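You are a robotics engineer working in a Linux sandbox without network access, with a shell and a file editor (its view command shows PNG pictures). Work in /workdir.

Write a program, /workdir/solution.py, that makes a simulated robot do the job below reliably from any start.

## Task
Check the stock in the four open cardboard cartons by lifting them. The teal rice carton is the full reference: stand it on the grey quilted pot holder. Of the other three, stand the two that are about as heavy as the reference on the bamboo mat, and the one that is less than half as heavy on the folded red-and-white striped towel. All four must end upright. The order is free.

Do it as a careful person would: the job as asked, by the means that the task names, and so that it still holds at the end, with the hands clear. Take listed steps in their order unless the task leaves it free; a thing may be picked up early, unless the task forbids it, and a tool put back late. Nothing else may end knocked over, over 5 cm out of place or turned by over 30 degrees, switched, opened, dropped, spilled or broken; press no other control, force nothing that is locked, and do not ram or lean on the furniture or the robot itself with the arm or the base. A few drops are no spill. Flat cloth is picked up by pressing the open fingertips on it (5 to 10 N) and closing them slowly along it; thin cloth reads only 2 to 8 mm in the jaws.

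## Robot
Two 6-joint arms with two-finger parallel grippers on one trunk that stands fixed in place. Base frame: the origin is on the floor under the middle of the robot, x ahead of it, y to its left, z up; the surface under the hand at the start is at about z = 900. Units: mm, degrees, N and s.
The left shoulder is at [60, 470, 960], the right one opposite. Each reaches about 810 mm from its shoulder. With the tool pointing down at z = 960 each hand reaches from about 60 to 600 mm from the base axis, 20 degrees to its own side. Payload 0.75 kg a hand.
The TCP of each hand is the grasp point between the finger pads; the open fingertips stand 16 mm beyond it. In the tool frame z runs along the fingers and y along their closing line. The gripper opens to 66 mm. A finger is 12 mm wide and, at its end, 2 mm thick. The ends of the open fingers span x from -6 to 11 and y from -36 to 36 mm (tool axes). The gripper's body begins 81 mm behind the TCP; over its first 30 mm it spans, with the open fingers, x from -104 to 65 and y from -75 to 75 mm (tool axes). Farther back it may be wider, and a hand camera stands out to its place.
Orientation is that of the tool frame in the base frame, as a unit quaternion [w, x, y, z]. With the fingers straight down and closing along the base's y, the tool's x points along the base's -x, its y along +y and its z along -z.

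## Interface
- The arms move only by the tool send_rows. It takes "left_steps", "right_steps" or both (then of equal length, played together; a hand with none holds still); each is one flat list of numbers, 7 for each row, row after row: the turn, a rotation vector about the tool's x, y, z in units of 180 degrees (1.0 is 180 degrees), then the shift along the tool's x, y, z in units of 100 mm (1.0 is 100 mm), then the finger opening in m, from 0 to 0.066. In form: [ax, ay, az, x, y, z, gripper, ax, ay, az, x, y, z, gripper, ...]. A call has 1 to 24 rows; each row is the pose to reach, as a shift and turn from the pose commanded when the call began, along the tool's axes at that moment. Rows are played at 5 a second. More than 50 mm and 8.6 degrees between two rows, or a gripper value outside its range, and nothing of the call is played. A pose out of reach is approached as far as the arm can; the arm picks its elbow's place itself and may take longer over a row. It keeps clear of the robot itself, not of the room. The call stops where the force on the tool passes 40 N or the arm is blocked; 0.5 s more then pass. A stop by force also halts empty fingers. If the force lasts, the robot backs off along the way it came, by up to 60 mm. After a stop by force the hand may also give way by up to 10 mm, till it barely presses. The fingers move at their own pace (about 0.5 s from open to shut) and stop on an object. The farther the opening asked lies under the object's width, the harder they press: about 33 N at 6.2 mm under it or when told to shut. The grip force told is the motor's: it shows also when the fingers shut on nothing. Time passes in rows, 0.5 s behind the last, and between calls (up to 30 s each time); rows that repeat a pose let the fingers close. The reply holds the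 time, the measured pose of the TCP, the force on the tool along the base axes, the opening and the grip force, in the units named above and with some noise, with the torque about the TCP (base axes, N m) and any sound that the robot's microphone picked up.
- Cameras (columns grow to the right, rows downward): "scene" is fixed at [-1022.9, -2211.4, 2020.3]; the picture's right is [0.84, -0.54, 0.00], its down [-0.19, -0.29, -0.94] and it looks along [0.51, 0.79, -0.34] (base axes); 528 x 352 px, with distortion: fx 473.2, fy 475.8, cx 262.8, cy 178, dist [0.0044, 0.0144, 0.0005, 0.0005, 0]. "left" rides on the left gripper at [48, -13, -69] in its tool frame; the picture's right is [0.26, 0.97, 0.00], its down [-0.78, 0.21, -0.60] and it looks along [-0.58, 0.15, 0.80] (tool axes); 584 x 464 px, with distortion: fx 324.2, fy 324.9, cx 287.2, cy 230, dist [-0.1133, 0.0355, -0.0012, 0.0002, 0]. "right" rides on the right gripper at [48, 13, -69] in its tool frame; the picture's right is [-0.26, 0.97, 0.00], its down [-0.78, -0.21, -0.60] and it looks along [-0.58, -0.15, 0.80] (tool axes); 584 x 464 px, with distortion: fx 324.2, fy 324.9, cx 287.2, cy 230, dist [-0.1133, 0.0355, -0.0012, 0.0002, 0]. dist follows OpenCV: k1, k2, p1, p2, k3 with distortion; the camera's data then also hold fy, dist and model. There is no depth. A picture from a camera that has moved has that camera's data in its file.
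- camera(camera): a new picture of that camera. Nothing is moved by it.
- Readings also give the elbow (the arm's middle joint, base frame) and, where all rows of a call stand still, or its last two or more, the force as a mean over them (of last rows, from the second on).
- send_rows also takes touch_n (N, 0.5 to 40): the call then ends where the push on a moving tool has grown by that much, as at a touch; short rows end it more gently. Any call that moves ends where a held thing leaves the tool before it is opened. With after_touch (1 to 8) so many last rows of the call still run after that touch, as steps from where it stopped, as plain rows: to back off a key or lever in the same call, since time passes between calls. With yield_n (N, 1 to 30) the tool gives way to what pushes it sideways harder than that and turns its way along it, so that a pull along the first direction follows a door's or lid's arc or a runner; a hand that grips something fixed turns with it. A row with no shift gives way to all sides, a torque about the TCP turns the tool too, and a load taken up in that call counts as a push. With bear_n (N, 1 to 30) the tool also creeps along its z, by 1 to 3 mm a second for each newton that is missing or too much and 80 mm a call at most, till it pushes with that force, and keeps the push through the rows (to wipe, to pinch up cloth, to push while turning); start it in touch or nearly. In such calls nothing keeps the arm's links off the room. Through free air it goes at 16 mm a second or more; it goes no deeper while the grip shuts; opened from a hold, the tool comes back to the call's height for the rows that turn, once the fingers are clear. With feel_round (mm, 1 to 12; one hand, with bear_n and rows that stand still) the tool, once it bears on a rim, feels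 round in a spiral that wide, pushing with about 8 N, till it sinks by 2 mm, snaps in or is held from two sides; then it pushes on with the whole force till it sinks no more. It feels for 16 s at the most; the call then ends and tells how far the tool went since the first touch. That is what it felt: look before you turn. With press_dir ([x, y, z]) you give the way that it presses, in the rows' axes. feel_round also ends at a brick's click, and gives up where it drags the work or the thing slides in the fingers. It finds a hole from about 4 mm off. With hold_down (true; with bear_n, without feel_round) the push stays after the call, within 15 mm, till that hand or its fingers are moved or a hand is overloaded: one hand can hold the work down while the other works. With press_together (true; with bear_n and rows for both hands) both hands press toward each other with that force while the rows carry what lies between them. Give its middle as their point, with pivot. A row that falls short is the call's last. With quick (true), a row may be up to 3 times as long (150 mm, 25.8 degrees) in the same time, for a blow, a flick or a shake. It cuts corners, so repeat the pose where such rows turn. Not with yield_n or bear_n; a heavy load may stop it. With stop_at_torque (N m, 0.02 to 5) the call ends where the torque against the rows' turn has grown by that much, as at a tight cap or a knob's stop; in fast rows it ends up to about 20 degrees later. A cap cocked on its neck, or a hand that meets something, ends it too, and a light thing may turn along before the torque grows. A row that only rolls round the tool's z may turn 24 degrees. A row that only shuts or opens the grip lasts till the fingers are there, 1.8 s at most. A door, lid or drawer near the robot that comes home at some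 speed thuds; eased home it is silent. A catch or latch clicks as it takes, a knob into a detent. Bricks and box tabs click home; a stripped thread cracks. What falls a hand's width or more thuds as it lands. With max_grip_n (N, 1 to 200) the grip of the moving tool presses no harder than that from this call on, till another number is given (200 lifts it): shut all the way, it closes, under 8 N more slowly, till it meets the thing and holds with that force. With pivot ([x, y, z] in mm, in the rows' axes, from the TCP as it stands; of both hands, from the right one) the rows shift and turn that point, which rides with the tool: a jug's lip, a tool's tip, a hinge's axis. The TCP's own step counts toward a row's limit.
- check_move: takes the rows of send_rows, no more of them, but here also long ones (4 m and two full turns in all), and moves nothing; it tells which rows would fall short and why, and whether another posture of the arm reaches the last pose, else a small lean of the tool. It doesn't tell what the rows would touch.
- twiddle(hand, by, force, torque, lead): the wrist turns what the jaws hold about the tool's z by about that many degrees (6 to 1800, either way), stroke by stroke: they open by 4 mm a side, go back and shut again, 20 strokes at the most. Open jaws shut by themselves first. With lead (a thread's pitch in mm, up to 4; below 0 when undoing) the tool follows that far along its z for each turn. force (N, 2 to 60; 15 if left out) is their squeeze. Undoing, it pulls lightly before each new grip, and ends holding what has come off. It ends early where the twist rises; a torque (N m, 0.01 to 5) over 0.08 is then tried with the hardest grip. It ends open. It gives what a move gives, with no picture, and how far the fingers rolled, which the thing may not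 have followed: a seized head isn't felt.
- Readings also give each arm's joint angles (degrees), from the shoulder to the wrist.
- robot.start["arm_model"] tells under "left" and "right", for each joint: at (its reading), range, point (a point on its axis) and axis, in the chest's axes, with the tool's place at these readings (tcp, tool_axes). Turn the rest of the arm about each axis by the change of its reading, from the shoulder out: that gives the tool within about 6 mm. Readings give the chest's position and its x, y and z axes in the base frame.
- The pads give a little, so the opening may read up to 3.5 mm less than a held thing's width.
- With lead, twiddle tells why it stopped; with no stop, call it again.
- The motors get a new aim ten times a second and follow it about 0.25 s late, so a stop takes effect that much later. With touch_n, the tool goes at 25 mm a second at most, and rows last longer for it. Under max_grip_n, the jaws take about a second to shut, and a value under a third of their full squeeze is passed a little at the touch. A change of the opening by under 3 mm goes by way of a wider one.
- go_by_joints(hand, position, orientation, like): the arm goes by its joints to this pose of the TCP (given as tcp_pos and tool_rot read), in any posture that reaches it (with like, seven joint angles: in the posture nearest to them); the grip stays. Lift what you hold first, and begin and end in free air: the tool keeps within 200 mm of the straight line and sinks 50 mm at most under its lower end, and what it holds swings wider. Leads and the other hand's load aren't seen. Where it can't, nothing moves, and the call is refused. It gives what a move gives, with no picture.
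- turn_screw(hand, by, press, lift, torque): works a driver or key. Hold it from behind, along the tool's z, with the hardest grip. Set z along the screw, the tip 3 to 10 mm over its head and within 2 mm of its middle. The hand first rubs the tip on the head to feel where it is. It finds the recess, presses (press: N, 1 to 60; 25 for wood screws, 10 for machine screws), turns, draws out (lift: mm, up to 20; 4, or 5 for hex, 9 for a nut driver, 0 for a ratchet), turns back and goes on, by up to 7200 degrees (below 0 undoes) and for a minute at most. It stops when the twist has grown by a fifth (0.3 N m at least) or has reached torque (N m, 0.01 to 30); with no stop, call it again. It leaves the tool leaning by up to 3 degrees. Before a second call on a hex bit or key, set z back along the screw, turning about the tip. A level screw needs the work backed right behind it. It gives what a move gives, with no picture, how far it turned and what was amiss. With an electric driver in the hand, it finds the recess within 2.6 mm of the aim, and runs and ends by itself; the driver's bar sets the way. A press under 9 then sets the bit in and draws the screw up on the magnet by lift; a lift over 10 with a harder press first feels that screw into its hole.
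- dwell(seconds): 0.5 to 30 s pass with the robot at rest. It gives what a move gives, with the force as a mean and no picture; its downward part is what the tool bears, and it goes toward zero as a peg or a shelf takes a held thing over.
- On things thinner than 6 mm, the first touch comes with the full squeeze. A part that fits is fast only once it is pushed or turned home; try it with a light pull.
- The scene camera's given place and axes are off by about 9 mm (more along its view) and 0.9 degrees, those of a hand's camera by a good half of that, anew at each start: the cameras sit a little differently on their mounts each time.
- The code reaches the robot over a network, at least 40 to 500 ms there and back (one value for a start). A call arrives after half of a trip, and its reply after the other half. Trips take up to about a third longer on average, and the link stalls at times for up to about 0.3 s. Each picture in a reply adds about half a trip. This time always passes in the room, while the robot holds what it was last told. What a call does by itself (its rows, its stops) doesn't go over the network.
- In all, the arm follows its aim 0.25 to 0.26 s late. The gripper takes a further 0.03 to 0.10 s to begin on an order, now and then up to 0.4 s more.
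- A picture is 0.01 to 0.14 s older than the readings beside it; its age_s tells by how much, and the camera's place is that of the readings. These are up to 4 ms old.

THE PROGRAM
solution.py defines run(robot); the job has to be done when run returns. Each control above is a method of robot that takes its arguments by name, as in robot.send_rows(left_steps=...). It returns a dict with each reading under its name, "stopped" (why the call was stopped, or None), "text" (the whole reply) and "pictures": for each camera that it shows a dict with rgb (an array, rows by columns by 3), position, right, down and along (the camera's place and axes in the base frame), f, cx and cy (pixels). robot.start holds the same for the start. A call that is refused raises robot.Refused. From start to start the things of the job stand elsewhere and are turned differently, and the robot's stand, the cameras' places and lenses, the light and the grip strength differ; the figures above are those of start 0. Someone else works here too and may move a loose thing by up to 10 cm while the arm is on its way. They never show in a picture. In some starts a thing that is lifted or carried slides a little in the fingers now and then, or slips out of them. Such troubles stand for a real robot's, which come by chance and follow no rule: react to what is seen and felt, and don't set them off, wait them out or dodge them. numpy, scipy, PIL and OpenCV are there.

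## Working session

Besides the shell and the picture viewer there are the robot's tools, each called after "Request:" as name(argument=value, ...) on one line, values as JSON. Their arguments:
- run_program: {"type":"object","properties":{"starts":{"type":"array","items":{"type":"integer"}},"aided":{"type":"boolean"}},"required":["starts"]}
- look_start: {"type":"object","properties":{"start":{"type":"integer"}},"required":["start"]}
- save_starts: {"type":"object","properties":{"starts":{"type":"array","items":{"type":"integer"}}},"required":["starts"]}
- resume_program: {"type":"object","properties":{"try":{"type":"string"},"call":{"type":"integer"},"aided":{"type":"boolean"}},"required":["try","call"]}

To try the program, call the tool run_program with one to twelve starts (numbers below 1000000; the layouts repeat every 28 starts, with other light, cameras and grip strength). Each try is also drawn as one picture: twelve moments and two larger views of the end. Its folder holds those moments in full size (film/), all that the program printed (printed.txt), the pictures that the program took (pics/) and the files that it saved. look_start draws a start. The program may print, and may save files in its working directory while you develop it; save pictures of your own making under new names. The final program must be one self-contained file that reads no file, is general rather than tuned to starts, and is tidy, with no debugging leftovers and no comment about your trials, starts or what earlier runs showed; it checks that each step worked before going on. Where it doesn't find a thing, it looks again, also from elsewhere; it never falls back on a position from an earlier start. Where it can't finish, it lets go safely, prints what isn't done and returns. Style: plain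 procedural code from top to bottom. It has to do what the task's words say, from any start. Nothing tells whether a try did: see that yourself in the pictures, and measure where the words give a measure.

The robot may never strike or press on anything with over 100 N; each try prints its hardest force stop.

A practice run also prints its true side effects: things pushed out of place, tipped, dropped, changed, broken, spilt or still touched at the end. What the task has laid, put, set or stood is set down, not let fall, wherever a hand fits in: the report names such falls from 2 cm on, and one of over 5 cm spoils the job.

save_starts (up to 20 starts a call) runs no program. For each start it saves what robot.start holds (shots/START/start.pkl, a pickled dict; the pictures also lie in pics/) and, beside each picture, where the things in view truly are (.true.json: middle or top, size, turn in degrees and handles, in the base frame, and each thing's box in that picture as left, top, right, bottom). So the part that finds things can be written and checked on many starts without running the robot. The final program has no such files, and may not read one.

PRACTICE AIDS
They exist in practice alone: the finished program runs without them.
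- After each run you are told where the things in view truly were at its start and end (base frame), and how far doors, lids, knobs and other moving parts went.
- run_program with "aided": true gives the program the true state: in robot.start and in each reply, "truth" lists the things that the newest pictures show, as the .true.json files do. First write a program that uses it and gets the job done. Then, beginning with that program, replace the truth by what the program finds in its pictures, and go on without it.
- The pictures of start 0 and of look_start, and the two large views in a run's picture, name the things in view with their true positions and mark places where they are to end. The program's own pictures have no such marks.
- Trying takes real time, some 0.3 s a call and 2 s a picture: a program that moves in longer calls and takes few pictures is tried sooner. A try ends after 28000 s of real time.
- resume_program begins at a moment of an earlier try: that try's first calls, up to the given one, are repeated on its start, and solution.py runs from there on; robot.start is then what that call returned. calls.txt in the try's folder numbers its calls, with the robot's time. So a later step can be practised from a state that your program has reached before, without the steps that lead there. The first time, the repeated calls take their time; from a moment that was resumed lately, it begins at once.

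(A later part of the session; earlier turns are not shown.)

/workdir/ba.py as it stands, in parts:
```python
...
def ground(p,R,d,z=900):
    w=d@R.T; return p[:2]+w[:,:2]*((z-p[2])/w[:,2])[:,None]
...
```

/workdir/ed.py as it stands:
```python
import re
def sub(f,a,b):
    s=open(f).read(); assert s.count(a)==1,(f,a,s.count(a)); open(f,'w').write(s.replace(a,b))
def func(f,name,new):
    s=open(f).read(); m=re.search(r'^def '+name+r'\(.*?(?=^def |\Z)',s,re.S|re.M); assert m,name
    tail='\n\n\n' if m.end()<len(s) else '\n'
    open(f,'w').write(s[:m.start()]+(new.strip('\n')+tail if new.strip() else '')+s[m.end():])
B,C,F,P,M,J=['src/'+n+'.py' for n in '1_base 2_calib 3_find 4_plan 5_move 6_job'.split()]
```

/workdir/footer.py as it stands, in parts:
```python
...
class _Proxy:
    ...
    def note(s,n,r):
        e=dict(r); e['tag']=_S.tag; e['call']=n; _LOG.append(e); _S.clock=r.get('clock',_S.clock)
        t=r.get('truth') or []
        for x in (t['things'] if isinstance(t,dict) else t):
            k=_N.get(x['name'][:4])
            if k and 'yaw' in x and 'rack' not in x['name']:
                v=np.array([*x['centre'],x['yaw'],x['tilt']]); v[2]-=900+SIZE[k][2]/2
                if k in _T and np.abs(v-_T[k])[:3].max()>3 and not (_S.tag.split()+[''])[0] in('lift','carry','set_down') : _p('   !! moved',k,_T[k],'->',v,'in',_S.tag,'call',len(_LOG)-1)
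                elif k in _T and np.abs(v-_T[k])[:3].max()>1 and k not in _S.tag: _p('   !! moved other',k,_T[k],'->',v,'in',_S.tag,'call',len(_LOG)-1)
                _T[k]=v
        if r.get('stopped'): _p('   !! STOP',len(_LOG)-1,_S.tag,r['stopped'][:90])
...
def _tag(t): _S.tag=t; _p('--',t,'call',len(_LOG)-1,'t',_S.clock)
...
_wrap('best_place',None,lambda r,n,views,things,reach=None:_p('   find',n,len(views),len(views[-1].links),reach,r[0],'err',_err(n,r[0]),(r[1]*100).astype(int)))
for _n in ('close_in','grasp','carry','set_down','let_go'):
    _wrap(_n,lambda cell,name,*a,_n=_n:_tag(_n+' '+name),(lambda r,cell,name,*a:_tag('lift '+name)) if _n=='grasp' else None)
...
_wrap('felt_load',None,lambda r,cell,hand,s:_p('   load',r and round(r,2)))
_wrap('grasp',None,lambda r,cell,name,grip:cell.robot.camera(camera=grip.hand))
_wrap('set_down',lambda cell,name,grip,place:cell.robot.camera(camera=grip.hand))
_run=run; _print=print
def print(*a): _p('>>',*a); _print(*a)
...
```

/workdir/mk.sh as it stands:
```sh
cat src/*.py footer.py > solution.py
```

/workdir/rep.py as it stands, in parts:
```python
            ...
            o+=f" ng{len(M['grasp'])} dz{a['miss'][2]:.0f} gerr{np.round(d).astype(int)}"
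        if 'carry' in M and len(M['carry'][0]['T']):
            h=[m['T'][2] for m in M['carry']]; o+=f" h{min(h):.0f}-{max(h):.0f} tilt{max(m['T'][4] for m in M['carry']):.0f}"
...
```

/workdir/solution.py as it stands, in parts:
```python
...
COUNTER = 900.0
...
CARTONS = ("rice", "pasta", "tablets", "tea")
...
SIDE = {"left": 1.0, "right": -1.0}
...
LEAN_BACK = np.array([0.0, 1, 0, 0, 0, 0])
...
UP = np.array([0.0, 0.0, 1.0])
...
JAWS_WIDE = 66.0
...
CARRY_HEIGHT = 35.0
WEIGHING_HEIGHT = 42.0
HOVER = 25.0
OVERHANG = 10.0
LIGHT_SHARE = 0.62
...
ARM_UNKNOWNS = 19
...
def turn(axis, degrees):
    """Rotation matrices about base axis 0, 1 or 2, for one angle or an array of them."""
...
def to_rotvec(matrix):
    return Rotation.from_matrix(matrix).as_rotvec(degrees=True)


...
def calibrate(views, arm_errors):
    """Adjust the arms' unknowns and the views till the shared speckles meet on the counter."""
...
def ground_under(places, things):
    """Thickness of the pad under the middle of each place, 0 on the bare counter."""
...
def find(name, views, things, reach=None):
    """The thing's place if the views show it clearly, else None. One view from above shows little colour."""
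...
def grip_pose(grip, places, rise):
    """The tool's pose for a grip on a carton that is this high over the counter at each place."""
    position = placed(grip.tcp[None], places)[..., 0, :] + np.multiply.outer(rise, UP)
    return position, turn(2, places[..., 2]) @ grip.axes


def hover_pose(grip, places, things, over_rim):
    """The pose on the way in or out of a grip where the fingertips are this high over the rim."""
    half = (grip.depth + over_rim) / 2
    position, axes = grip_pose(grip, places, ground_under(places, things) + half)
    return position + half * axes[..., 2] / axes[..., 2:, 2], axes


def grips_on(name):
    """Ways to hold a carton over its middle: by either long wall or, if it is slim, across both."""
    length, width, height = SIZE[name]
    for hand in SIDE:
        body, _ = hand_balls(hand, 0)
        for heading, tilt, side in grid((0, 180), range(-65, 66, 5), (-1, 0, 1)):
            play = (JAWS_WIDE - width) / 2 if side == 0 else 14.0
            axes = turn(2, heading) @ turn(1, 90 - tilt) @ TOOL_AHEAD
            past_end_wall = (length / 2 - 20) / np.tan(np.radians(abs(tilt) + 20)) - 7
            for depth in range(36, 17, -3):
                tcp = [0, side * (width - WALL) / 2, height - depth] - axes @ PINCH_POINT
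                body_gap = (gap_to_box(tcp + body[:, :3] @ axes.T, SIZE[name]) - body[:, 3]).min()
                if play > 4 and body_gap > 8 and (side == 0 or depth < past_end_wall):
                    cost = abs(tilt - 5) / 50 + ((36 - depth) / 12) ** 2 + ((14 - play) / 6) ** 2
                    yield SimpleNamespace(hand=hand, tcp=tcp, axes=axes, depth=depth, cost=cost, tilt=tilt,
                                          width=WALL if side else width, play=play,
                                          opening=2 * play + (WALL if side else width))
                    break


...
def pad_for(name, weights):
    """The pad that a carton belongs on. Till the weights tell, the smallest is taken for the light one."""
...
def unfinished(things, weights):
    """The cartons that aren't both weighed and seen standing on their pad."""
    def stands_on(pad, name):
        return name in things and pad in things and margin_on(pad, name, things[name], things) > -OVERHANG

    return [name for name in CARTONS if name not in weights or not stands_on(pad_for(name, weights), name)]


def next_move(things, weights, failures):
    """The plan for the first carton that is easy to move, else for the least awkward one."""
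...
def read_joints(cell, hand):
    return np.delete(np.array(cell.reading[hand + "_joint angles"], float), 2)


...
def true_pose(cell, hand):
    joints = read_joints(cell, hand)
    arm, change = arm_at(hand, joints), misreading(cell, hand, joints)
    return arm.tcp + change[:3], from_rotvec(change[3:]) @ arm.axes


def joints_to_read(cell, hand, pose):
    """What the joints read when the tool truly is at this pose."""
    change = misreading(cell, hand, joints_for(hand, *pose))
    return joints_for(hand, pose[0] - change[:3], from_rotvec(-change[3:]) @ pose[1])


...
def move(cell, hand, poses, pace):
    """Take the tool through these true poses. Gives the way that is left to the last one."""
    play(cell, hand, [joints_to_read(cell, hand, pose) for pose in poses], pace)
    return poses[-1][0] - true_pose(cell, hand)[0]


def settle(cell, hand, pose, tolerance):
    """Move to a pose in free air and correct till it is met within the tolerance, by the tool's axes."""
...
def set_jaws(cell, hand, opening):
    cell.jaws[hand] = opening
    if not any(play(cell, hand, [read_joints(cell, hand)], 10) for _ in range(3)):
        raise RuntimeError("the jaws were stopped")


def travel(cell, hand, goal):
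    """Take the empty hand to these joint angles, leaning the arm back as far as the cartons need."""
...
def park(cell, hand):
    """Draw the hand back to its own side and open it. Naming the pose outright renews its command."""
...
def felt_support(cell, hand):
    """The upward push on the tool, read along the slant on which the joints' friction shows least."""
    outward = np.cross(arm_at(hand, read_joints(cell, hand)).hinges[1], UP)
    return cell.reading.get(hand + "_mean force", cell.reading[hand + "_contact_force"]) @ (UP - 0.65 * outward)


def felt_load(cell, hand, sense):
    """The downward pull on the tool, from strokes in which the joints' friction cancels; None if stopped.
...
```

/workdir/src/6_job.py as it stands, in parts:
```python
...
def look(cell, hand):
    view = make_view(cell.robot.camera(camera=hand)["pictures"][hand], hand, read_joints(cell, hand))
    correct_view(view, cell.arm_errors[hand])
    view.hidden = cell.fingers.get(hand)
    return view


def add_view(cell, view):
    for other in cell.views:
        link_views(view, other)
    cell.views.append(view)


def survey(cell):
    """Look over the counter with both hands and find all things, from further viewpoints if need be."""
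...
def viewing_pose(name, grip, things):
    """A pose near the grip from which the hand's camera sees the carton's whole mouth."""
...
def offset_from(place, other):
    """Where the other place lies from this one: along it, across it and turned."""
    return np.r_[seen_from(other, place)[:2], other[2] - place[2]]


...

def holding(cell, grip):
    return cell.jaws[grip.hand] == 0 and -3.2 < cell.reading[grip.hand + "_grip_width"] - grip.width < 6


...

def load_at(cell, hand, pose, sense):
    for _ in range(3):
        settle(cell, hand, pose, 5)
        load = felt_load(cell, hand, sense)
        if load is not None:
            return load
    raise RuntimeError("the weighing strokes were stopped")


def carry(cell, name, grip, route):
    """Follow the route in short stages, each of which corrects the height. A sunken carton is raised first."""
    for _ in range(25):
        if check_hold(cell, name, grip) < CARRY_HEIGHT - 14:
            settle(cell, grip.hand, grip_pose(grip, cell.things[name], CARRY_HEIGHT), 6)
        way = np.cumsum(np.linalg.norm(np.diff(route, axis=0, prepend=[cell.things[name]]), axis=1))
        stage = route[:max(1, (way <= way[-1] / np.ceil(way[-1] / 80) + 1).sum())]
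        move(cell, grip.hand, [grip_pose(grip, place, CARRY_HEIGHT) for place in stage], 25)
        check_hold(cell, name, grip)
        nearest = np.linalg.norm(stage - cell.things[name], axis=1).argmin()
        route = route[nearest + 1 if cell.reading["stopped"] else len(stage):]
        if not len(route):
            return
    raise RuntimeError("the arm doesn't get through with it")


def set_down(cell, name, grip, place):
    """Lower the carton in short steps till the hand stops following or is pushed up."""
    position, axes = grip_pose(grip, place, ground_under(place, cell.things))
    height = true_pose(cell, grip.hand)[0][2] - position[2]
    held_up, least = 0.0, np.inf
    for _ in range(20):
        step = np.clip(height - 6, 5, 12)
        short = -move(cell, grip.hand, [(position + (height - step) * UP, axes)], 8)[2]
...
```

```bash
cd /workdir && grep "PLAN\|find tea\|find towel" runs/019_start13/dev.txt | cut -c1-150; python3 - <<'E'
import re,numpy as np,glob
num=lambda s:np.array([float(x) for x in re.findall(r'-?\d+\.?\d*',s)])
for r in sorted(glob.glob('runs/01[3489]*')):
    o=[];tag='';d0=None
    for l in open(r+'/dev.txt'):
        if l.startswith('--'): 
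            tag=l.split()[1]
            if tag=='lift': o.append([l.split()[2][:3]])
        elif l.startswith('   mv') and ' T [' in l:
            d=num(l.split('pos')[1].split(']')[0])[2]-num(l.split(' T ')[1])[2]
            if tag=='grasp': d0=d
            elif tag in('lift','carry'): o[-1].append(int(round(d-d0)))
    x=[a for a in o if len(a)>1 and (max(a[1:])>3 or np.ptp(a[1:])>4)]
    if x: print(r[5:],x)
E
```

```text
   find tea 8 4 None [ 377.5 -180.8   -0.7] err [-2.5 -2.8 -0.7] [ 81  96  95 100]
   find towel 8 4 None [ 448.8 -456.8   24.6] err [-7.2 -3.8 -0.4] [ 46  98  98 100]
PLAN rice left tilt 5.0 depth 36 w 4.0 [382.8 183.3  -0.9] [400.  297.4 -11.8] [417.2 411.4 -22.8] cost -2.5
   find tea 8 6 120 [ 378.  -180.4   -0.5] err [-2.  -2.4 -0.5] [ 80  96  95 100]
   find towel 8 6 120 [ 450.7 -457.6   24.9] err [-5.3 -4.6 -0.1] [ 44  98  98 100]
PLAN tea right tilt 5.0 depth 36 w 4.0 [ 378.  -180.4   -0.5] [ 378.  -180.4   -0.5] [ 450.7 -457.6  -65.1] cost 0.7
   find tea 1 4 40 [ 376.1 -181.4   -0.6] err [-3.9 -3.4 -0.6] [ 89  97  43 100]
   find tea 1 0 40 [ 377.9 -181.8   -2.4] err [-2.1 -3.8 -2.4] [61 85 57 72]
   find tea 8 5 120 [ 452.3 -461.   113.9] err [-5.7 -7.  -1.1] [ 94  77  94 100]
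   find towel 8 5 120 [ 444.5 -446.9  114. ] err [-11.5   6.1  -1. ] [45 78 82 87]
PLAN tea right tilt 5.0 depth 36 w 4.0 [ 452.3 -461.   -66.1] [ 448.4 -453.9 -111. ] [ 444.5 -446.9 -156. ] cost 0.2
   find tea 1 4 40 [ 454.1 -457.9  114.2] err [-3.9 -3.9 -0.8] [ 95  78  60 100]
   find tea 1 0 40 [ 453.7 -455.6  115. ] err [-4.3 -1.6  0. ] [71 85 77 68]
   find tea 8 5 120 [ 449.5 -451.4   23.1] err [-3.5 -5.4  0.1] [ 91  95  95 100]
   find towel 8 5 120 [ 454.6 -458.7  113.9] err [-4.4 -6.7 -1.1] [50 69 79 87]
PLAN tablets right tilt -40.0 depth 24 w 4.0 [402.6 -70.6  -3.9] [ 497.3 -108.2   -2. ] [ 592.1 -145.9   -0.1] cost 3.1
   find tea 8 6 120 [ 448.7 -450.5   23.1] err [-4.3 -4.5  0.1] [ 90  95  95 100]
   find towel 8 6 120 [ 450.4 -454.1   23.3] err [-8.6 -2.1 -1.7] [45 66 93 90]
PLAN pasta left tilt 50.0 depth 36 w 56 [356.4  58.7 152.6] [480.7  80.5 150.7] [605.1 102.4 148.8] cost 3.7
   find tea 8 7 120 [ 447.8 -450.5   23.3] err [-5.2 -4.5  0.3] [ 91  95  95 100]
   find towel 8 7 120 [ 449.6 -454.1   23.6] err [-9.4 -2.1 -1.4] [43 66 93 87]
014_start26 [['tab', 0, -1, 6, 9, 8, 10], ['pas', 22, 22, 21, 21, 22, 23, 28, 32]]
014_start7 [['tab', -2, -2, -1, -2, 2, 4], ['pas', 0, 0, 4, 4, 9]]
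018_start23 [['pas', 0, 1, 1, 0, 6, 6]]
018_start24 [['pas', 0, 0, -2, -4, -5, -5]]
018_start26 [['tab', -1, -2, 4, 5, 6, 7], ['pas', -1, 0, 0, 4, 5, 6, 7]]
018_start5 [['tab', -1, -2, -2, -3, 3, 3], ['pas', -1, 4, 4, 5]]
019_start13 [['ric', 0, -1, -1, 4], ['tea', 0, 0, 4, 4], ['tab', 0, -1, -2, -1, 4], ['pas', 0, 0, 5, 5, 5, 10]]
019_start17 [['ric', 0, 4, 4, 5, 5]]
019_start19 [['tab', 0, 0, 5, 6, 7], ['pas', 28, 27, 27]]
019_start27 [['pas', 0, -1, 4, 4, 3]]
019_start38 [['pas', -1, 0, 5, 8, 8, 8, 10], ['tab', 0, -1, -1, 0, 1, 2, 4]]
```

```bash
cd /workdir
grep -A17 "PLAN pasta" runs/019_start11/dev.txt | cut -c1-170; grep "d36S" v/r.txt | cut -c1-110; grep -A9 "set_down tea" runs/019_start13/dev.txt | head -8 | cut -c1-170;  grep -B1 -A16 "PLAN tea" runs/019_start38/dev.txt | grep "load\|mv" | cut -c1-170
```

```text
PLAN pasta right tilt 65.0 depth 36 w 56 [341.3 -53.    4.6] [481.3 -74.1   4.5] [621.3 -95.3   4.4] cost 4.1
-- close_in pasta call 190 t 358.4
   find pasta 1 4 40 [345.  -55.1   4. ] err [ 7.  -2.1  1. ] [ 94  97  83 100]
   mv 193 miss [-2.  -0.4  1.4] y-0.3 pos [ 269.2  -60.1 1122.2] el 90 F [ 2 17  4] S-7.2 g 66.0 0.0 T [ 338.  -53.    0. -177.    0.]
   find pasta 1 0 40 [341.5 -56.8   4.8] err [ 3.5 -3.8  1.8] [ 61  97  85 100]
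   mv 195 miss [-1.9 -1.   1.5] y-0.8 pos [ 269.3  -61.1 1122.1] el 91 F [ 1 18  4] S-8.1 g 66.0 0.2 T [ 338.  -53.    0. -177.    0.]
   load 1.73
-- grasp pasta call 199 t 383.4
   mv 201 miss [-3.3  0.4 -2.6] y0.6 pos [ 282.4  -61.6 1115.2] el 92 F [-1  2  5] S3.7 g 66.0 0.0 T [ 338.  -53.    0. -177.    0.]
   mv 202 miss [-0.2  0.2  0.6] y0.3 pos [ 313.5  -58.8 1080. ] el 95 F [-1  4  6] S4.3 g 66.0 0.0 T [ 338.  -53.    0. -177.    0.]
   !! moved pasta [ 338.  -53.    0. -177.    0.] -> [341. -48.  -1. 178.   0.] in grasp pasta call 203
   mv 203 miss [  3.4  -6.  -13.9] y-6.3 pos [ 329.2  -51.1 1076.5] el 95 F [-7  6 15] S11.7 g 66.0 0.0 T [341. -48.  -1. 178.   0.]
-- lift pasta call 204 t 392.8
   mv 206 miss [-7.   7.9 20.8] y8.4 pos [ 339.6  -65.  1083.8] el 91 F [ -3 -13 -12] S-3.1 g 52.9 30.7 T [349. -72.   4. 179.   4.]
   mv 207 miss [-2.1 -0.7  9.7] y-0.6 pos [ 334.7  -56.4 1095. ] el 90 F [  0  -1 -14] S-13.6 g 52.9 30.4 T [ 346.  -61.   15. -179.    2.]
   mv 208 miss [-1.8 -2.6  4.5] y-2.5 pos [ 334.3  -54.5 1100.1] el 90 F [  2   0 -14] S-14.9 g 52.9 30.7 T [ 347.  -58.   22. -180.    1.]
   load 7.74
>> The pasta carton weighs 6.0 N.
  pas r t65 d36S c4.1 W6.0 looks2 hov[-4 -1  1] ng3 dz-14 gerr[-1  7 -1] h16-22 tilt2 sd3 z5 t0 F30
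  pas l t50 d36S c3.7 W5.8 looks2 hov[-13   0   0] ng4 dz1 gerr[ 0 -2  0] h33-41 tilt1 sd5 z5 t0 F34
  pas l t50 d36S c3.7 W5.9 looks2 hov[ 0  0 -2] ng3 dz1 gerr[ 0 -1  0] h25-39 tilt1 sd4 z5 t0 F34
  pas r t65 d36S c4.2 W6.0 looks2 hov[-10  -1  -2] ng4 dz-1 gerr[0 3 0] h31-45 tilt1 sd6 z5 t0 F31
  pas r t60 d36S c4.0 W5.7 looks2 hov[ 1 -2  0] ng3 dz2 gerr[0 4 0] h33-49 tilt2 sd5 z5 t0 F34
  pas l t60 d36S c3.8 W looks2 hov[7 0 1] ng3 dz-1 gerr[ -3   0 -27] F26
  pas r t60 d36S c3.9 W5.3 looks2 hov[-7 -1 -2] ng3 dz1 gerr[ 0  1 -1] h34-44 tilt1 sd5 z6 t1 F30
  pas l t50 d36S c3.6 W5.8 looks2 hov[-2  0 -1] ng3 dz0 gerr[1 0 0] h33-45 tilt1 sd5 z5 t0 F32
  pas l t50 d36S c3.6 W5.9 looks2 hov[1 2 0] ng3 dz0 gerr[0 1 1] h29-44 tilt1 sd4 z5 t0 F29
  pas l t55 d36S c4.4 W5.8 looks2 hov[-4  1  1] ng3 dz1 gerr[0 2 0] h23-35 tilt1 sd3 z5 t0 F31
-- set_down tea call 104 t 220.6
   mv 105 miss [-0.7  1.  -1.4] y-0.2 pos [ 423.8 -472.7  983.5] el 104 F [2 0 5] S4.3 g 4.6 28.1 T [ 456. -455.   28.  -65.    4.]
   mv 106 miss [-0.2  0.4  1.3] y-0.0 pos [ 423.3 -472.1  977.2] el 104 F [ 2 -1  6] S4.4 g 4.6 28.4 T [ 456. -455.   22.  -65.    3.]
   mv 107 miss [-0.7  0.2 -1.7] y-0.6 pos [ 423.8 -471.9  973.8] el 105 F [10  2 13] S6.3 g 4.9 28.0 T [ 456. -455.   18.  -65.    2.]
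   mv 108 miss [-1.2  0.  -4.6] y-1.1 pos [ 424.3 -471.7  973.4] el 105 F [ 9  3 22] S16.2 g 5.1 27.5 T [ 457. -455.   17.  -65.    1.]
-- let_go tea call 108 t 227.6
   mv 110 miss [ 1.4  1.  10.8] y1.7 pos [ 420.5 -470.3 1023.3] el 97 F [ 1  0 -9] S-9.9 g 32.1 0.1 T [ 458. -454.   17.  -65.    0.]
   mv 111 miss [0.1 0.3 0.6] y0.2 pos [ 421.9 -469.6 1033.6] el 96 F [ 1  0 -9] S-9.4 g 32.1 0.2 T [ 458. -454.   17.  -65.    0.]
   mv 87 miss [ 0.8  1.8 -0.7] y-1.8 pos [ 414.4 -116.7 1018.9] el 49 F [-2 -1  3] S4.2 g 65.9 0.0 T [411. -80.   0.   0.   0.]
   mv 89 miss [-0.5 -0.   2.5] y0.0 pos [ 415.8 -113.1 1015.7] el 47 F [-19 -20 -10] S8.1 g 65.9 0.0 T [411. -80.   0.   0.   0.]
   load 1.96
   mv 95 miss [-0.2 -0.2  8.3] y0.2 pos [ 415.  -112.9  998.9] el 51 F [22 21  6] S-13.8 g 31.9 0.0 T [411. -80.   0.   0.   0.]
   mv 96 miss [ 0.5  0.4 -2.3] y-0.4 pos [ 414.3 -113.5 1009.4] el 51 F [ 2  3 -7] S-9.1 g 31.9 0.0 T [411. -80.   0.   0.   0.]
   mv 97 miss [-0.6  0.5 -2. ] y-0.5 pos [ 414.  -113.6  977.2] el 58 F [16 14  2] S-12.0 g 31.9 0.1 T [411. -80.   0.   0.   0.]
   mv 98 miss [ 0.3 -0.3 -2.7] y0.3 pos [ 412.3 -112.8  959.9] el 61 F [7 7 6] S-0.2 g 31.9 0.0 T [411. -80.   0.   0.   0.]
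   mv 101 miss [ 1.5  1.1 -1.6] y-1.1 pos [ 411.1 -114.1 1000.8] el 53 F [-18 -17 -11] S4.9 g 4.6 33.0 T [410. -81.  43.   1.   2.]
   load 2.56
```

```bash
cd /workdir && cat > w5.py <<'E'
import re,numpy as np,glob,sys
num=lambda s:np.array([float(x) for x in re.findall(r'-?\d+\.?\d*',s)])
for r in sorted(sum([glob.glob('runs/'+a+'*') for a in sys.argv[2:]],[])):
    o=[];tag=''
    for l in open(r+'/dev.txt'):
        if l.startswith('--'): 
            tag=l.split()[1]
            if tag==sys.argv[1]: o.append([l.split()[2][:3]])
        elif l.startswith('   mv') and tag==sys.argv[1]:
            o[-1].append((-num(l.split('miss')[1])[2],num(l.split(' S')[1])[0],num(l.split(' T ')[1])[2] if ' T [' in l else -1))
    for a in o:
        air=[x for x in a[1:] if x[2]>a[-1][2]+2 or sys.argv[1]=='dip']
        if any(x[0]>3 for x in air) or any(y[1]>x[1]+4 for x,y in zip(air,air[1:])) or len(a)<4: print(r[9:],a[0],' '.join('%.0f/S%.0f/z%.0f'%x for x in a[1:]))
E
python3 w5.py set_down 018 019
```

```text
start23 tea -1/S-2/z25 2/S6/z23
start26 pas 5/S-7/z20 -2/S-11/z5 5/S-8/z5 5/S4/z5
start3 tab 5/S-8/z26 -10/S-13/z6 6/S-13/z6 4/S2/z6
start5 tab 5/S-3/z24 -4/S-11/z8 3/S-8/z4 5/S-7/z4 5/S5/z6
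start12 ric -1/S-4/z22 -1/S1/z16 0/S9/z11 5/S15/z12
start13 ric 1/S-10/z21 3/S0/z17
start15 pas 4/S-3/z25 -2/S-4/z11 0/S-1/z5 5/S-1/z5 5/S-3/z5 6/S-6/z5
start17 tab 5/S-17/z18 0/S-7/z12 5/S-4/z12
start21 ric 4/S-6/z23 -4/S-9/z12 6/S-8/z12 4/S4/z12
start21 pas 5/S-10/z27 -4/S-12/z11 1/S-11/z8 4/S-13/z6 4/S-5/z6
start38 tea 1/S-12/z23 4/S-2/z22
```

```bash
cd /workdir && python3 - <<'E'
from ed import *
sub(B,'OVERHANG = 10.0','OVERHANG = 15.0\nDIP_HEIGHT = 15.0')
sub(P,'((14 - play) / 6) ** 2','((14 - play) / 5.3) ** 2')
func(J,'close_in','''
def load_at(cell, hand, pose, sense):
    for _ in range(3):
        settle(cell, hand, pose, 5)
        load = felt_load(cell, hand, sense)
        if load is not None:
            return load
    raise RuntimeError("the weighing strokes were stopped")


def close_in(cell, name, grip):
    """Find the carton anew from near by and from right over it. Gives the load that the empty hand feels there.

    From right over it, the offset along the carton shows poorly, the more so the more the hand is tilted.
    """
    hand, things = grip.hand, cell.things
    planned = things[name]
    for _ in range(2):
        travel(cell, hand, joints_to_read(cell, hand, viewing_pose(name, grip, things)))
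        add_view(cell, look(cell, hand))
        calibrate(cell.views, cell.arm_errors)
        place = find(name, cell.views[-1:], things, 40)
        if place is None or (abs(offset_from(planned, place)) > (20, 15, 8)).any():
            raise RuntimeError("it isn't where it was")
        things[name] = place
        empty = load_at(cell, hand, hover_pose(grip, place, things, HOVER), 1)
        closer = find(name, [look(cell, hand)], things, 40)
        if closer is not None and (abs(offset_from(place, closer)) < (max(15, grip.tilt - 15), 7, 5)).all():
            things[name] = place + turn(2, place[2]) @ (offset_from(place, closer) * (0, 0.7, 0.5))
            break
    return empty
''')
s=open(J).read(); i=s.index('def holding'); open(J,'w').write(s[:i]+'''def holding(cell, hand):
    return cell.jaws[hand] == 0 and cell.reading[hand + "_grip_width"] > 0.8


def grasp(cell, name, grip):
    """Lower the fingers past the rim and shut them. If they land on the rim, look again and go a little aside."""
    hand, things = grip.hand, cell.things
    aside = 0.0
    for _ in range(3):
        across = turn(2, things[name][2])[:, 1]
        place = things[name] + aside * across
        set_jaws(cell, hand, grip.opening)
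        settle(cell, hand, hover_pose(grip, place, things, 14), (4, 0.25 * grip.play, 4))
        for share in (0.4, 0.75, 1):
            miss = move(cell, hand, [hover_pose(grip, place, things, -share * grip.depth)], 10)
            if miss[2] < -9 or cell.reading["stopped"]:
                break
        else:
            things[name] = place
            set_jaws(cell, hand, 0)
            if not holding(cell, hand) or abs(cell.reading[hand + "_grip_width"] - grip.width) > 7:
                raise RuntimeError("the jaws missed it")
            return
        aside = -aside if aside else -np.copysign(0.6 * grip.play, miss @ across)
        settle(cell, hand, hover_pose(grip, place, things, HOVER), 8)
        set_jaws(cell, hand, JAWS_WIDE)
        close_in(cell, name, grip)
    raise RuntimeError("the fingers don't get past its rim")


def check_hold(cell, name, grip):
    """Note where the held carton has got to, and give its height over the counter."""
    position, axes = true_pose(cell, grip.hand)
    yaw = cell.things[name][2]
    yaw += to_rotvec(axes @ (turn(2, yaw) @ grip.axes).T)[2]
    x, y, z = position - turn(2, yaw) @ grip.tcp
    cell.things[name] = np.array([x, y, yaw])
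    if not holding(cell, grip.hand):
        raise RuntimeError("it slipped out of the fingers")
    return z - COUNTER


def lower(cell, name, grip, floor):
    """Lower the carton in short steps, no farther than this height over its ground. Tells whether it landed.

    It has landed when the hand stops following or is pushed up.
    """
    position, axes = grip_pose(grip, cell.things[name], ground_under(cell.things[name], cell.things))
    height = true_pose(cell, grip.hand)[0][2] - position[2]
    held_up = 0.0
    while height > floor and holding(cell, grip.hand):
        step = np.clip(height - 12, 4, 8)
        short = -move(cell, grip.hand, [(position + (height - step) * UP, axes)], 8)[2]
        height += short - step
        held_up = max(0, held_up + min(short / step, 1) - 0.3)
        if held_up > 1.7 or felt_support(cell, grip.hand) > (10 if held_up > 0.25 else 18):
            return True
    return False


def lift(cell, name, grip, empty):
    """Lift the carton and weigh it. A dip then shows whether it has slid down in the fingers: it lands early."""
    place = cell.things[name]
    pose = grip_pose(grip, place, ground_under(place, cell.things) + WEIGHING_HEIGHT)
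    settle(cell, grip.hand, pose, 5)
    check_hold(cell, name, grip)
    weight = cell.weights[name] if name in cell.weights else load_at(cell, grip.hand, pose, -1) - empty
    cell.things[name] = place
    if lower(cell, name, grip, DIP_HEIGHT):
        set_jaws(cell, grip.hand, grip.opening)
        raise RuntimeError("it slid down in the fingers")
    check_hold(cell, name, grip)
    if name not in cell.weights:
        cell.weights[name] = weight
        print(f"The {name} carton weighs {weight:.1f} N.")


def carry(cell, name, grip, route):
    """Follow the route in short stages, each of which corrects the height. A low carton is raised first."""
    for _ in range(25):
        if check_hold(cell, name, grip) < CARRY_HEIGHT - 14:
            settle(cell, grip.hand, grip_pose(grip, cell.things[name], CARRY_HEIGHT), 6)
        way = np.cumsum(np.linalg.norm(np.diff(route, axis=0, prepend=[cell.things[name]]), axis=1))
        stage = route[:max(1, (way <= way[-1] / np.ceil(way[-1] / 80) + 1).sum())]
        move(cell, grip.hand, [grip_pose(grip, place, CARRY_HEIGHT) for place in stage], 25)
        check_hold(cell, name, grip)
        nearest = np.linalg.norm(stage - cell.things[name], axis=1).argmin()
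        route = route[nearest + 1 if cell.reading["stopped"] else len(stage):]
        if not len(route):
            cell.things[name] = stage[-1]
            return
    raise RuntimeError("the arm doesn't get through with it")


def let_go(cell, name, grip):
    """Set down what is still held, open the jaws and draw the fingers out of the carton."""
    hand = grip.hand
    lower(cell, name, grip, -22)
    if holding(cell, hand):
        set_jaws(cell, hand, min(JAWS_WIDE, cell.reading[hand + "_grip_width"] + 28))
    clear = hover_pose(grip, cell.things[name], cell.things, HOVER)
    if true_pose(cell, hand)[0][2] < clear[0][2] - 8:
        settle(cell, hand, clear, 8)


def shift_carton(cell, plan):
    """Pick a carton up and, unless its weight calls for another pad, carry it along the plan's route."""
    name, grip = plan.name, plan.grip
    expected = pad_for(name, cell.weights)
    empty = close_in(cell, name, grip)
    grasp(cell, name, grip)
    lift(cell, name, grip, empty)
    if pad_for(name, cell.weights) == expected:
        fading = np.linspace(1, 0, len(plan.route))[1:, None]
        carry(cell, name, grip, plan.route[1:] + fading * (cell.things[name] - plan.route[0]))


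def run(robot):
    cell = SimpleNamespace(robot=robot, reading=dict(robot.start), things={}, weights={}, views=[], fingers={},
                           arm_errors=dict.fromkeys(SIDE, np.zeros(ARM_UNKNOWNS)),
                           jaws=dict.fromkeys(SIDE, JAWS_WIDE), slack=dict.fromkeys(SIDE, np.zeros(6)))
    cell.aim = {hand: read_joints(cell, hand) for hand in SIDE}
    failures = dict.fromkeys(CARTONS, 0)
    try:
        for hand in SIDE:
            travel(cell, hand, read_joints(cell, hand) - 15 * LEAN_BACK)
        for hand in SIDE:
            park(cell, hand)
        survey(cell)
        for _ in range(16):
            plan = next_move(cell.things, cell.weights, failures)
            if plan is None:
                break
            try:
                shift_carton(cell, plan)
            except (RuntimeError, robot.Refused) as trouble:
                failures[plan.name] += 1
                print(f"The {plan.name} carton needs another go: {trouble}.")
            let_go(cell, plan.name, plan.grip)
            park(cell, plan.grip.hand)
            survey(cell)
    except (RuntimeError, robot.Refused) as trouble:
        print(f"Stopping: {trouble}.")
    for name in unfinished(cell.things, cell.weights):
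        print(f"Not done: the {name} carton isn't seen standing on the {pad_for(name, cell.weights)}.")
''')
sub('footer.py',"\n_wrap('grasp',None,lambda r,cell,name,grip:cell.robot.camera(camera=grip.hand))\n_wrap('set_down',lambda cell,name,grip,place:cell.robot.camera(camera=grip.hand))","\n_wrap('lower',lambda cell,name,grip,f:_tag(('dip ' if f>0 else 'set_down ')+name),lambda r,cell,name,grip,f:f<0 and _tag('let_go '+name))")
sub('footer.py',"for _n in ('close_in','grasp','carry','set_down','let_go'):","for _n in ('close_in','grasp','carry'):")
sub('footer.py',"in('lift','carry','set_down')","in('lift','carry','set_down','dip')")
sub('footer.py',"np.abs(v-_T[k])[:3].max()>1 and","np.abs(v-_T[k])[:3].max()>3 and")
sub('rep.py',"""        if 'carry' in M and""","""        if 'dip' in M and len(M['dip'][-1]['T']): o+=f" dip{M['dip'][-1]['T'][2]:.0f}"
        if 'carry' in M and""")
E
grep -c "def load_at" src/6_job.py; sh mk.sh; python3 -c "import solution"; grep -n "check_move\|quick" solution.py | head
```

```text
1
```

Request:
run_program(starts=[19,11,28,29,30,34,35,46], aided=true)

```text
start 19: the program ran to its end; ended at 542 s after 272 calls; force stops 0; side effects: none; picture: runs/020_start19/film.png
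truly, at the start (base frame, mm): fragrant rice box middle [418.0, 125.0, 985.0], turned -139.0 degrees; pot holder middle [547.0, 392.0, 906.0], turned 135.0 degrees; tea box middle [372.0, -224.0, 939.0], turned -5.0 degrees; folded tea towel middle [374.0, -394.0, 908.0], turned 17.0 degrees; pasta box middle [380.0, 29.0, 995.0], turned 0.0 degrees; bamboo mat middle [630.0, -41.0, 902.0], turned -90.0 degrees; dishwasher tablet box middle [362.0, -97.0, 987.0], turned -25.0 degrees
truly, at the end (base frame, mm): fragrant rice box middle [548.0, 395.0, 995.0], turned -149.0 degrees; pot holder middle [547.0, 391.0, 906.0], turned 135.0 degrees; tea box middle [376.0, -394.0, 956.0], turned 17.0 degrees; folded tea towel middle [375.0, -394.0, 908.0], turned 17.0 degrees; pasta box middle [585.0, 70.0, 1000.0], turned -45.0 degrees; bamboo mat middle [630.0, -41.0, 902.0], turned -90.0 degrees; dishwasher tablet box middle [584.0, -188.0, 992.0], turned 0.0 degrees
The rice carton weighs 5.4 N.
The tea carton weighs 2.0 N.
The tablets carton weighs 6.6 N.
The pasta carton weighs 5.9 N.

start 11: the program ran to its end; ended at 545 s after 289 calls; force stops 0; side effects: none; picture: runs/020_start11/film.png
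truly, at the start (base frame, mm): fragrant rice box middle [322.0, 49.0, 985.0], turned 171.0 degrees; pot holder middle [353.0, 318.0, 906.0], turned -169.0 degrees; tea box middle [392.0, -280.0, 939.0], turned 0.0 degrees; folded tea towel middle [338.0, -430.0, 908.0], turned 103.0 degrees; pasta box middle [338.0, -53.0, 995.0], turned -177.0 degrees; bamboo mat middle [656.0, -113.0, 902.0], turned 94.0 degrees; dishwasher tablet box middle [363.0, -191.0, 987.0], turned -178.0 degrees
truly, at the end (base frame, mm): fragrant rice box middle [352.0, 325.0, 995.0], turned -169.0 degrees; pot holder middle [353.0, 318.0, 906.0], turned -169.0 degrees; tea box middle [334.0, -429.0, 956.0], turned 13.0 degrees; folded tea towel middle [338.0, -430.0, 908.0], turned 104.0 degrees; pasta box middle [613.0, -101.0, 1000.0], turned -176.0 degrees; bamboo mat middle [656.0, -113.0, 902.0], turned 94.0 degrees; dishwasher tablet box middle [627.0, -263.0, 992.0], turned -176.0 degrees
The rice carton weighs 5.7 N.
The tablets carton weighs 6.3 N.
The tea carton weighs 1.8 N.
The pasta carton weighs 6.0 N.

start 28: the program ran to its end; ended at 579 s after 310 calls; force stops 0; side effects: none; picture: runs/020_start28/film.png
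truly, at the start (base frame, mm): fragrant rice box middle [332.0, 199.0, 985.0], turned 8.0 degrees; pot holder middle [487.0, 382.0, 906.0], turned -20.0 degrees; tea box middle [330.0, -207.0, 939.0], turned 0.0 degrees; folded tea towel middle [448.0, -354.0, 908.0], turned -87.0 degrees; pasta box middle [299.0, 48.0, 995.0], turned -64.0 degrees; bamboo mat middle [580.0, -27.0, 902.0], turned -90.0 degrees; dishwasher tablet box middle [330.0, -77.0, 987.0], turned 0.0 degrees
truly, at the end (base frame, mm): fragrant rice box middle [481.0, 362.0, 995.0], turned 25.0 degrees; pot holder middle [488.0, 383.0, 906.0], turned -20.0 degrees; tea box middle [446.0, -352.0, 956.0], turned 3.0 degrees; folded tea towel middle [448.0, -354.0, 908.0], turned -87.0 degrees; pasta box middle [526.0, 141.0, 1000.0], turned -2.0 degrees; bamboo mat middle [580.0, -27.0, 902.0], turned -90.0 degrees; dishwasher tablet box middle [543.0, -153.0, 992.0], turned 0.0 degrees
The rice carton weighs 5.9 N.
The tablets carton weighs 6.5 N.
The tea carton weighs 1.7 N.
The pasta carton needs another go: it slipped out of the fingers.
The pasta carton weighs 5.3 N.

start 29: the program ran to its end; ended at 529 s after 270 calls; force stops 0; side effects: none; picture: runs/020_start29/film.png
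truly, at the start (base frame, mm): fragrant rice box middle [330.0, 130.0, 985.0], turned 0.0 degrees; pot holder middle [532.0, 307.0, 906.0], turned 131.0 degrees; tea box middle [330.0, -230.0, 939.0], turned 0.0 degrees; folded tea towel middle [313.0, -383.0, 908.0], turned -176.0 degrees; pasta box middle [303.0, 37.0, 995.0], turned -14.0 degrees; bamboo mat middle [580.0, -50.0, 902.0], turned -90.0 degrees; dishwasher tablet box middle [313.0, -105.0, 987.0], turned 152.0 degrees
truly, at the end (base frame, mm): fragrant rice box middle [529.0, 316.0, 996.0], turned -4.0 degrees; pot holder middle [531.0, 308.0, 906.0], turned 131.0 degrees; tea box middle [313.0, -384.0, 956.0], turned -86.0 degrees; folded tea towel middle [313.0, -383.0, 908.0], turned -176.0 degrees; pasta box middle [513.0, 114.0, 1000.0], turned -1.0 degrees; bamboo mat middle [580.0, -50.0, 902.0], turned -90.0 degrees; dishwasher tablet box middle [566.0, -177.0, 992.0], turned 180.0 degrees
The rice carton weighs 5.5 N.
The tablets carton weighs 6.1 N.
The tea carton weighs 1.4 N.
The pasta carton weighs 5.8 N.

start 30: the program ran to its end; ended at 524 s after 270 calls; force stops 0; side effects: none; picture: runs/020_start30/film.png
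truly, at the start (base frame, mm): fragrant rice box middle [380.0, 142.0, 985.0], turned 0.0 degrees; pot holder middle [435.0, 418.0, 906.0], turned -58.0 degrees; tea box middle [380.0, -218.0, 939.0], turned 0.0 degrees; folded tea towel middle [526.0, -374.0, 908.0], turned -116.0 degrees; pasta box middle [365.0, 46.0, 995.0], turned -12.0 degrees; bamboo mat middle [630.0, -38.0, 902.0], turned -90.0 degrees; dishwasher tablet box middle [391.0, -104.0, 987.0], turned 162.0 degrees
truly, at the end (base frame, mm): fragrant rice box middle [420.0, 406.0, 995.0], turned -12.0 degrees; pot holder middle [437.0, 417.0, 906.0], turned -58.0 degrees; tea box middle [523.0, -369.0, 956.0], turned -26.0 degrees; folded tea towel middle [526.0, -374.0, 908.0], turned -116.0 degrees; pasta box middle [589.0, 73.0, 1000.0], turned -44.0 degrees; bamboo mat middle [630.0, -38.0, 902.0], turned -90.0 degrees; dishwasher tablet box middle [589.0, -185.0, 992.0], turned 180.0 degrees
The rice carton weighs 5.7 N.
The tea carton weighs 1.6 N.
The tablets carton weighs 6.5 N.
The pasta carton weighs 5.8 N.

start 34: the program ran to its end; ended at 718 s after 336 calls; force stops 0; side effects: none; picture: runs/020_start34/film.png
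truly, at the start (base frame, mm): fragrant rice box middle [466.0, 165.0, 985.0], turned -176.0 degrees; pot holder middle [555.0, 352.0, 906.0], turned 65.0 degrees; tea box middle [441.0, -250.0, 939.0], turned -156.0 degrees; folded tea towel middle [530.0, -428.0, 908.0], turned -90.0 degrees; pasta box middle [420.0, 15.0, 995.0], turned -174.0 degrees; bamboo mat middle [680.0, -87.0, 902.0], turned -90.0 degrees; dishwasher tablet box middle [444.0, -116.0, 987.0], turned -174.0 degrees
truly, at the end (base frame, mm): fragrant rice box middle [566.0, 341.0, 995.0], turned -159.0 degrees; pot holder middle [557.0, 351.0, 906.0], turned 65.0 degrees; tea box middle [520.0, -423.0, 956.0], turned -90.0 degrees; folded tea towel middle [530.0, -428.0, 908.0], turned -90.0 degrees; pasta box middle [625.0, 36.0, 1000.0], turned 135.0 degrees; bamboo mat middle [680.0, -87.0, 902.0], turned -90.0 degrees; dishwasher tablet box middle [635.0, -231.0, 992.0], turned 179.0 degrees
The rice carton weighs 5.8 N.
The tea carton weighs 1.6 N.
The tablets carton weighs 6.7 N.
The pasta carton weighs 6.0 N.

start 35: the program ran to its end; ended at 646 s after 281 calls; force stops 0; side effects: none; picture: runs/020_start35/film.png
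truly, at the start (base frame, mm): fragrant rice box middle [397.0, 101.0, 985.0], turned 130.0 degrees; pot holder middle [486.0, 336.0, 906.0], turned -143.0 degrees; tea box middle [401.0, -235.0, 939.0], turned -1.0 degrees; folded tea towel middle [367.0, -416.0, 908.0], turned -174.0 degrees; pasta box middle [380.0, -16.0, 995.0], turned 0.0 degrees; bamboo mat middle [630.0, -86.0, 902.0], turned -90.0 degrees; dishwasher tablet box middle [347.0, -107.0, 987.0], turned 12.0 degrees
truly, at the end (base frame, mm): fragrant rice box middle [478.0, 347.0, 995.0], turned 126.0 degrees; pot holder middle [488.0, 335.0, 906.0], turned -143.0 degrees; tea box middle [361.0, -413.0, 956.0], turned 6.0 degrees; folded tea towel middle [367.0, -416.0, 908.0], turned -174.0 degrees; pasta box middle [599.0, -54.0, 1000.0], turned 14.0 degrees; bamboo mat middle [630.0, -86.0, 902.0], turned -90.0 degrees; dishwasher tablet box middle [598.0, -215.0, 992.0], turned 0.0 degrees
The rice carton weighs 5.3 N.
The tea carton weighs 1.7 N.
The tablets carton weighs 6.4 N.
The pasta carton weighs 6.0 N.

start 46: the program ran to its end; ended at 553 s after 272 calls; force stops 0; side effects: none; picture: runs/020_start46/film.png
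truly, at the start (base frame, mm): fragrant rice box middle [380.0, 309.0, 985.0], turned 0.0 degrees; pot holder middle [390.0, 532.0, 906.0], turned -53.0 degrees; tea box middle [394.0, -85.0, 939.0], turned -58.0 degrees; folded tea towel middle [503.0, -332.0, 908.0], turned 149.0 degrees; pasta box middle [349.0, 201.0, 997.0], turned -144.0 degrees; bamboo mat middle [630.0, 129.0, 902.0], turned -90.0 degrees; dishwasher tablet box middle [380.0, 79.0, 987.0], turned 0.0 degrees
truly, at the end (base frame, mm): fragrant rice box middle [378.0, 522.0, 995.0], turned -8.0 degrees; pot holder middle [393.0, 531.0, 906.0], turned -53.0 degrees; tea box middle [499.0, -332.0, 956.0], turned -119.0 degrees; folded tea towel middle [504.0, -332.0, 908.0], turned 149.0 degrees; pasta box middle [588.0, 281.0, 1000.0], turned 179.0 degrees; bamboo mat middle [630.0, 129.0, 902.0], turned -90.0 degrees; dishwasher tablet box middle [560.0, 147.0, 992.0], turned -75.0 degrees
The rice carton weighs 5.4 N.
The tea carton weighs 1.5 N.
The tablets carton weighs 6.5 N.
The pasta carton weighs 5.7 N.
```

```bash
cd /workdir && python3 rep.py 020 | sed 's/ looks2//; s/cpu.*//'
```

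```text
== 020_start11 ric m35 t1 pas m37 t0 tab m26 t0 tea m4 t0 
  ric l t10 d36 c-2.3 W5.7 hov[ 0 -1  0] ng5 dz-2 gerr[-1  3  2] dip12 h35-37 tilt3 sd7 z11 t2 F31
  tab r t35 d30 c3.7 W6.3 hov[-4  0 -2] ng4 dz0 gerr[-2  5  2] dip14 h34-38 tilt1 sd6 z4 t0 F32
  tea r t5 d36 c0.3 W1.8 hov[-1 -1 -2] ng4 dz3 gerr[ 0 -4  2] dip15 h34-42 tilt3 sd4 z18 t3 F20
  pas r t65 d36S c4.7 W6.0 looks4 hov[-9 -2 -4] ng7 dz-2 gerr[62 13 62] dip11 h27-41 tilt1 sd8 z5 t0 F30
   weak find pasta 1 0 40 [336.  -58.7  -0.4] err [-2.  -5.7 -3.4] [ 46  97  80 100]
== 020_start19 ric m25 t1 pas m32 t0 tab m19 t0 tea m5 t0 
  ric l t-10 d36 c-0.6 W5.4 hov[-6  2 -1] ng6 dz1 gerr[-1  3  0] dip13 h27-46 tilt4 sd8 z12 t3 F34
  tea r t10 d36 c0.5 W2.0 hov[4 0 0] ng4 dz-0 gerr[ 0 -1  1] dip15 h32-39 tilt3 sd5 z18 t3 F16
  tab r t35 d30 c2.0 W6.6 hov[-5  1 -2] ng4 dz-0 gerr[ 0 -1  1] dip14 h32-38 tilt1 sd6 z6 t0 F31
  pas l t55 d36S c4.4 W5.9 hov[5 1 0] ng4 dz-0 gerr[-1  3  0] dip14 h22-37 tilt1 sd5 z5 t0 F32
== 020_start28 ric m23 t1 pas m12 t0 tab m28 t0 tea m7 t0 
  ric l t5 d36 c-2.5 W5.9 hov[ 0  0 -2] ng4 dz-0 gerr[-1 -2  2] dip15 h34-40 tilt3 sd7 z11 t3 F24
  tab r t30 d36 c1.9 W6.5 hov[7 1 0] ng4 dz-1 gerr[1 2 1] dip14 h32-38 tilt1 sd6 z6 t1 F32
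  tea r t5 d36 c0.4 W1.7 hov[ 2 -1  1] ng4 dz-1 gerr[ 0 -1  2] dip15 h34-39 tilt3 sd5 z18 t2 F20
  pas l t30 d27 c3.1 W hov[-10   3  -4] ng4 dz0 gerr[ -5  22 -44] F25
   !! STOP 223 lift pasta stopped in row 4 (left hand): the held thing left the tool; the commanded pose is now the 
>> The pasta carton needs another go: it slipped out of the fingers.
  pas l t30 d27 c4.1 W5.3 hov[-4  0  0] ng4 dz1 gerr[1 2 1] dip17 h33-42 tilt1 sd6 z5 t0 F33
== 020_start29 ric m28 t1 pas m12 t0 tab m47 t0 tea m8 t0 
  ric l t10 d36 c-2.3 W5.5 hov[1 0 0] ng4 dz-2 gerr[1 1 1] dip11 h33-38 tilt2 sd5 z12 t1 F28
  tab r t30 d36 c1.5 W6.1 hov[-2  0  0] ng4 dz-2 gerr[-1  0  1] dip12 h32-36 tilt1 sd6 z6 t0 F31
  tea r t5 d36 c0.4 W1.4 hov[ 7  0 -2] ng4 dz0 gerr[ 1 -2  2] dip14 h33-40 tilt3 sd5 z17 t1 F23
   weak find tea 1 0 40 [ 335.3 -233.2  178.6] err [ 5.3 -3.2 -1.4] [48 88 55 63]
  pas l t-30 d27 c4.3 W5.8 hov[0 0 0] ng4 dz-1 gerr[0 0 1] dip12 h34-40 tilt1 sd6 z5 t1 F32
== 020_start30 ric m24 t1 pas m36 t0 tab m24 t0 tea m4 t0 
  ric l t5 d36 c-2.4 W5.7 hov[ 0  0 -2] ng4 dz0 gerr[-1  0  0] dip11 h31-39 tilt2 sd7 z11 t3 F28
  tea r t5 d36 c0.5 W1.6 hov[ 3  0 -2] ng4 dz-1 gerr[ 0 -2  1] dip13 h30-41 tilt3 sd5 z18 t3 F18
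  tab r t35 d30 c2.0 W6.5 hov[-1 -1  0] ng4 dz1 gerr[-1 -1  1] dip16 h34-40 tilt1 sd6 z6 t0 F31
  pas l t55 d36S c4.4 W5.8 hov[ 0  0 -4] ng4 dz2 gerr[-1  1  0] dip14 h32-40 tilt1 sd8 z5 t0 F31
== 020_start34 ric m30 t1 pas m22 t0 tab m19 t0 tea m1 t0 
  ric l t15 d36 c-2.4 W5.8 hov[3 1 1] ng5 dz-2 gerr[-1  4  1] dip13 h29-45 tilt3 sd7 z12 t3 F35
  tea r t5 d36 c0.4 W1.6 hov[ 2 -2 -1] ng4 dz0 gerr[-1 -2  4] dip17 h32-41 tilt4 sd6 z19 t5 F28
  tab r t40 d24 c3.6 W6.7 hov[5 1 0] ng4 dz1 gerr[-1  0  0] dip14 h34-40 tilt1 sd6 z6 t0 F36
  pas l t65 d36S c5.6 W6.0 hov[14  1  1] ng4 dz2 gerr[-1  1  0] dip15 h20-49 tilt2 sd8 z5 t0 F37
== 020_start35 ric m29 t1 pas m43 t0 tab m33 t0 tea m0 t0 
  ric l t10 d36 c-2.4 W5.3 hov[-1  0 -1] ng5 dz-0 gerr[ 0 -3  1] dip12 h28-42 tilt2 sd9 z12 t4 F35
  tea r t5 d36 c0.4 W1.7 hov[ 4  0 -2] ng4 dz-1 gerr[1 0 2] dip14 h33-39 tilt5 sd5 z19 t5 F19
  tab r t35 d30 c2.8 W6.4 hov[10  0  0] ng4 dz1 gerr[ 0 -2  1] dip14 h34-38 tilt1 sd7 z6 t1 F32
  pas r t65 d36S c4.6 W6.0 hov[ 6 -4  0] ng4 dz-1 gerr[0 2 0] dip11 h27-39 tilt1 sd8 z5 t0 F30
== 020_start46 ric m27 t1 pas m29 t0 tab m16 t0 tea m5 t0 
  ric l t5 d36 c-2.5 W5.4 hov[ 2  0 -1] ng4 dz1 gerr[-1  2  0] dip10 h35-38 tilt2 sd6 z11 t2 F20
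  tea r t5 d36 c0.6 W1.5 hov[ 2 -1  0] ng4 dz0 gerr[ 1 -1  1] dip13 h27-39 tilt2 sd5 z17 t1 F25
  tab l t35 d30 c2.7 W6.5 hov[6 3 0] ng5 dz0 gerr[1 2 1] dip14 h30-48 tilt1 sd6 z4 t0 F30
  pas l t25 d33 c3.6 W5.7 hov[ 2 -1  0] ng4 dz1 gerr[ 0 -2  0] dip11 h33-40 tilt1 sd6 z6 t0 F31
```

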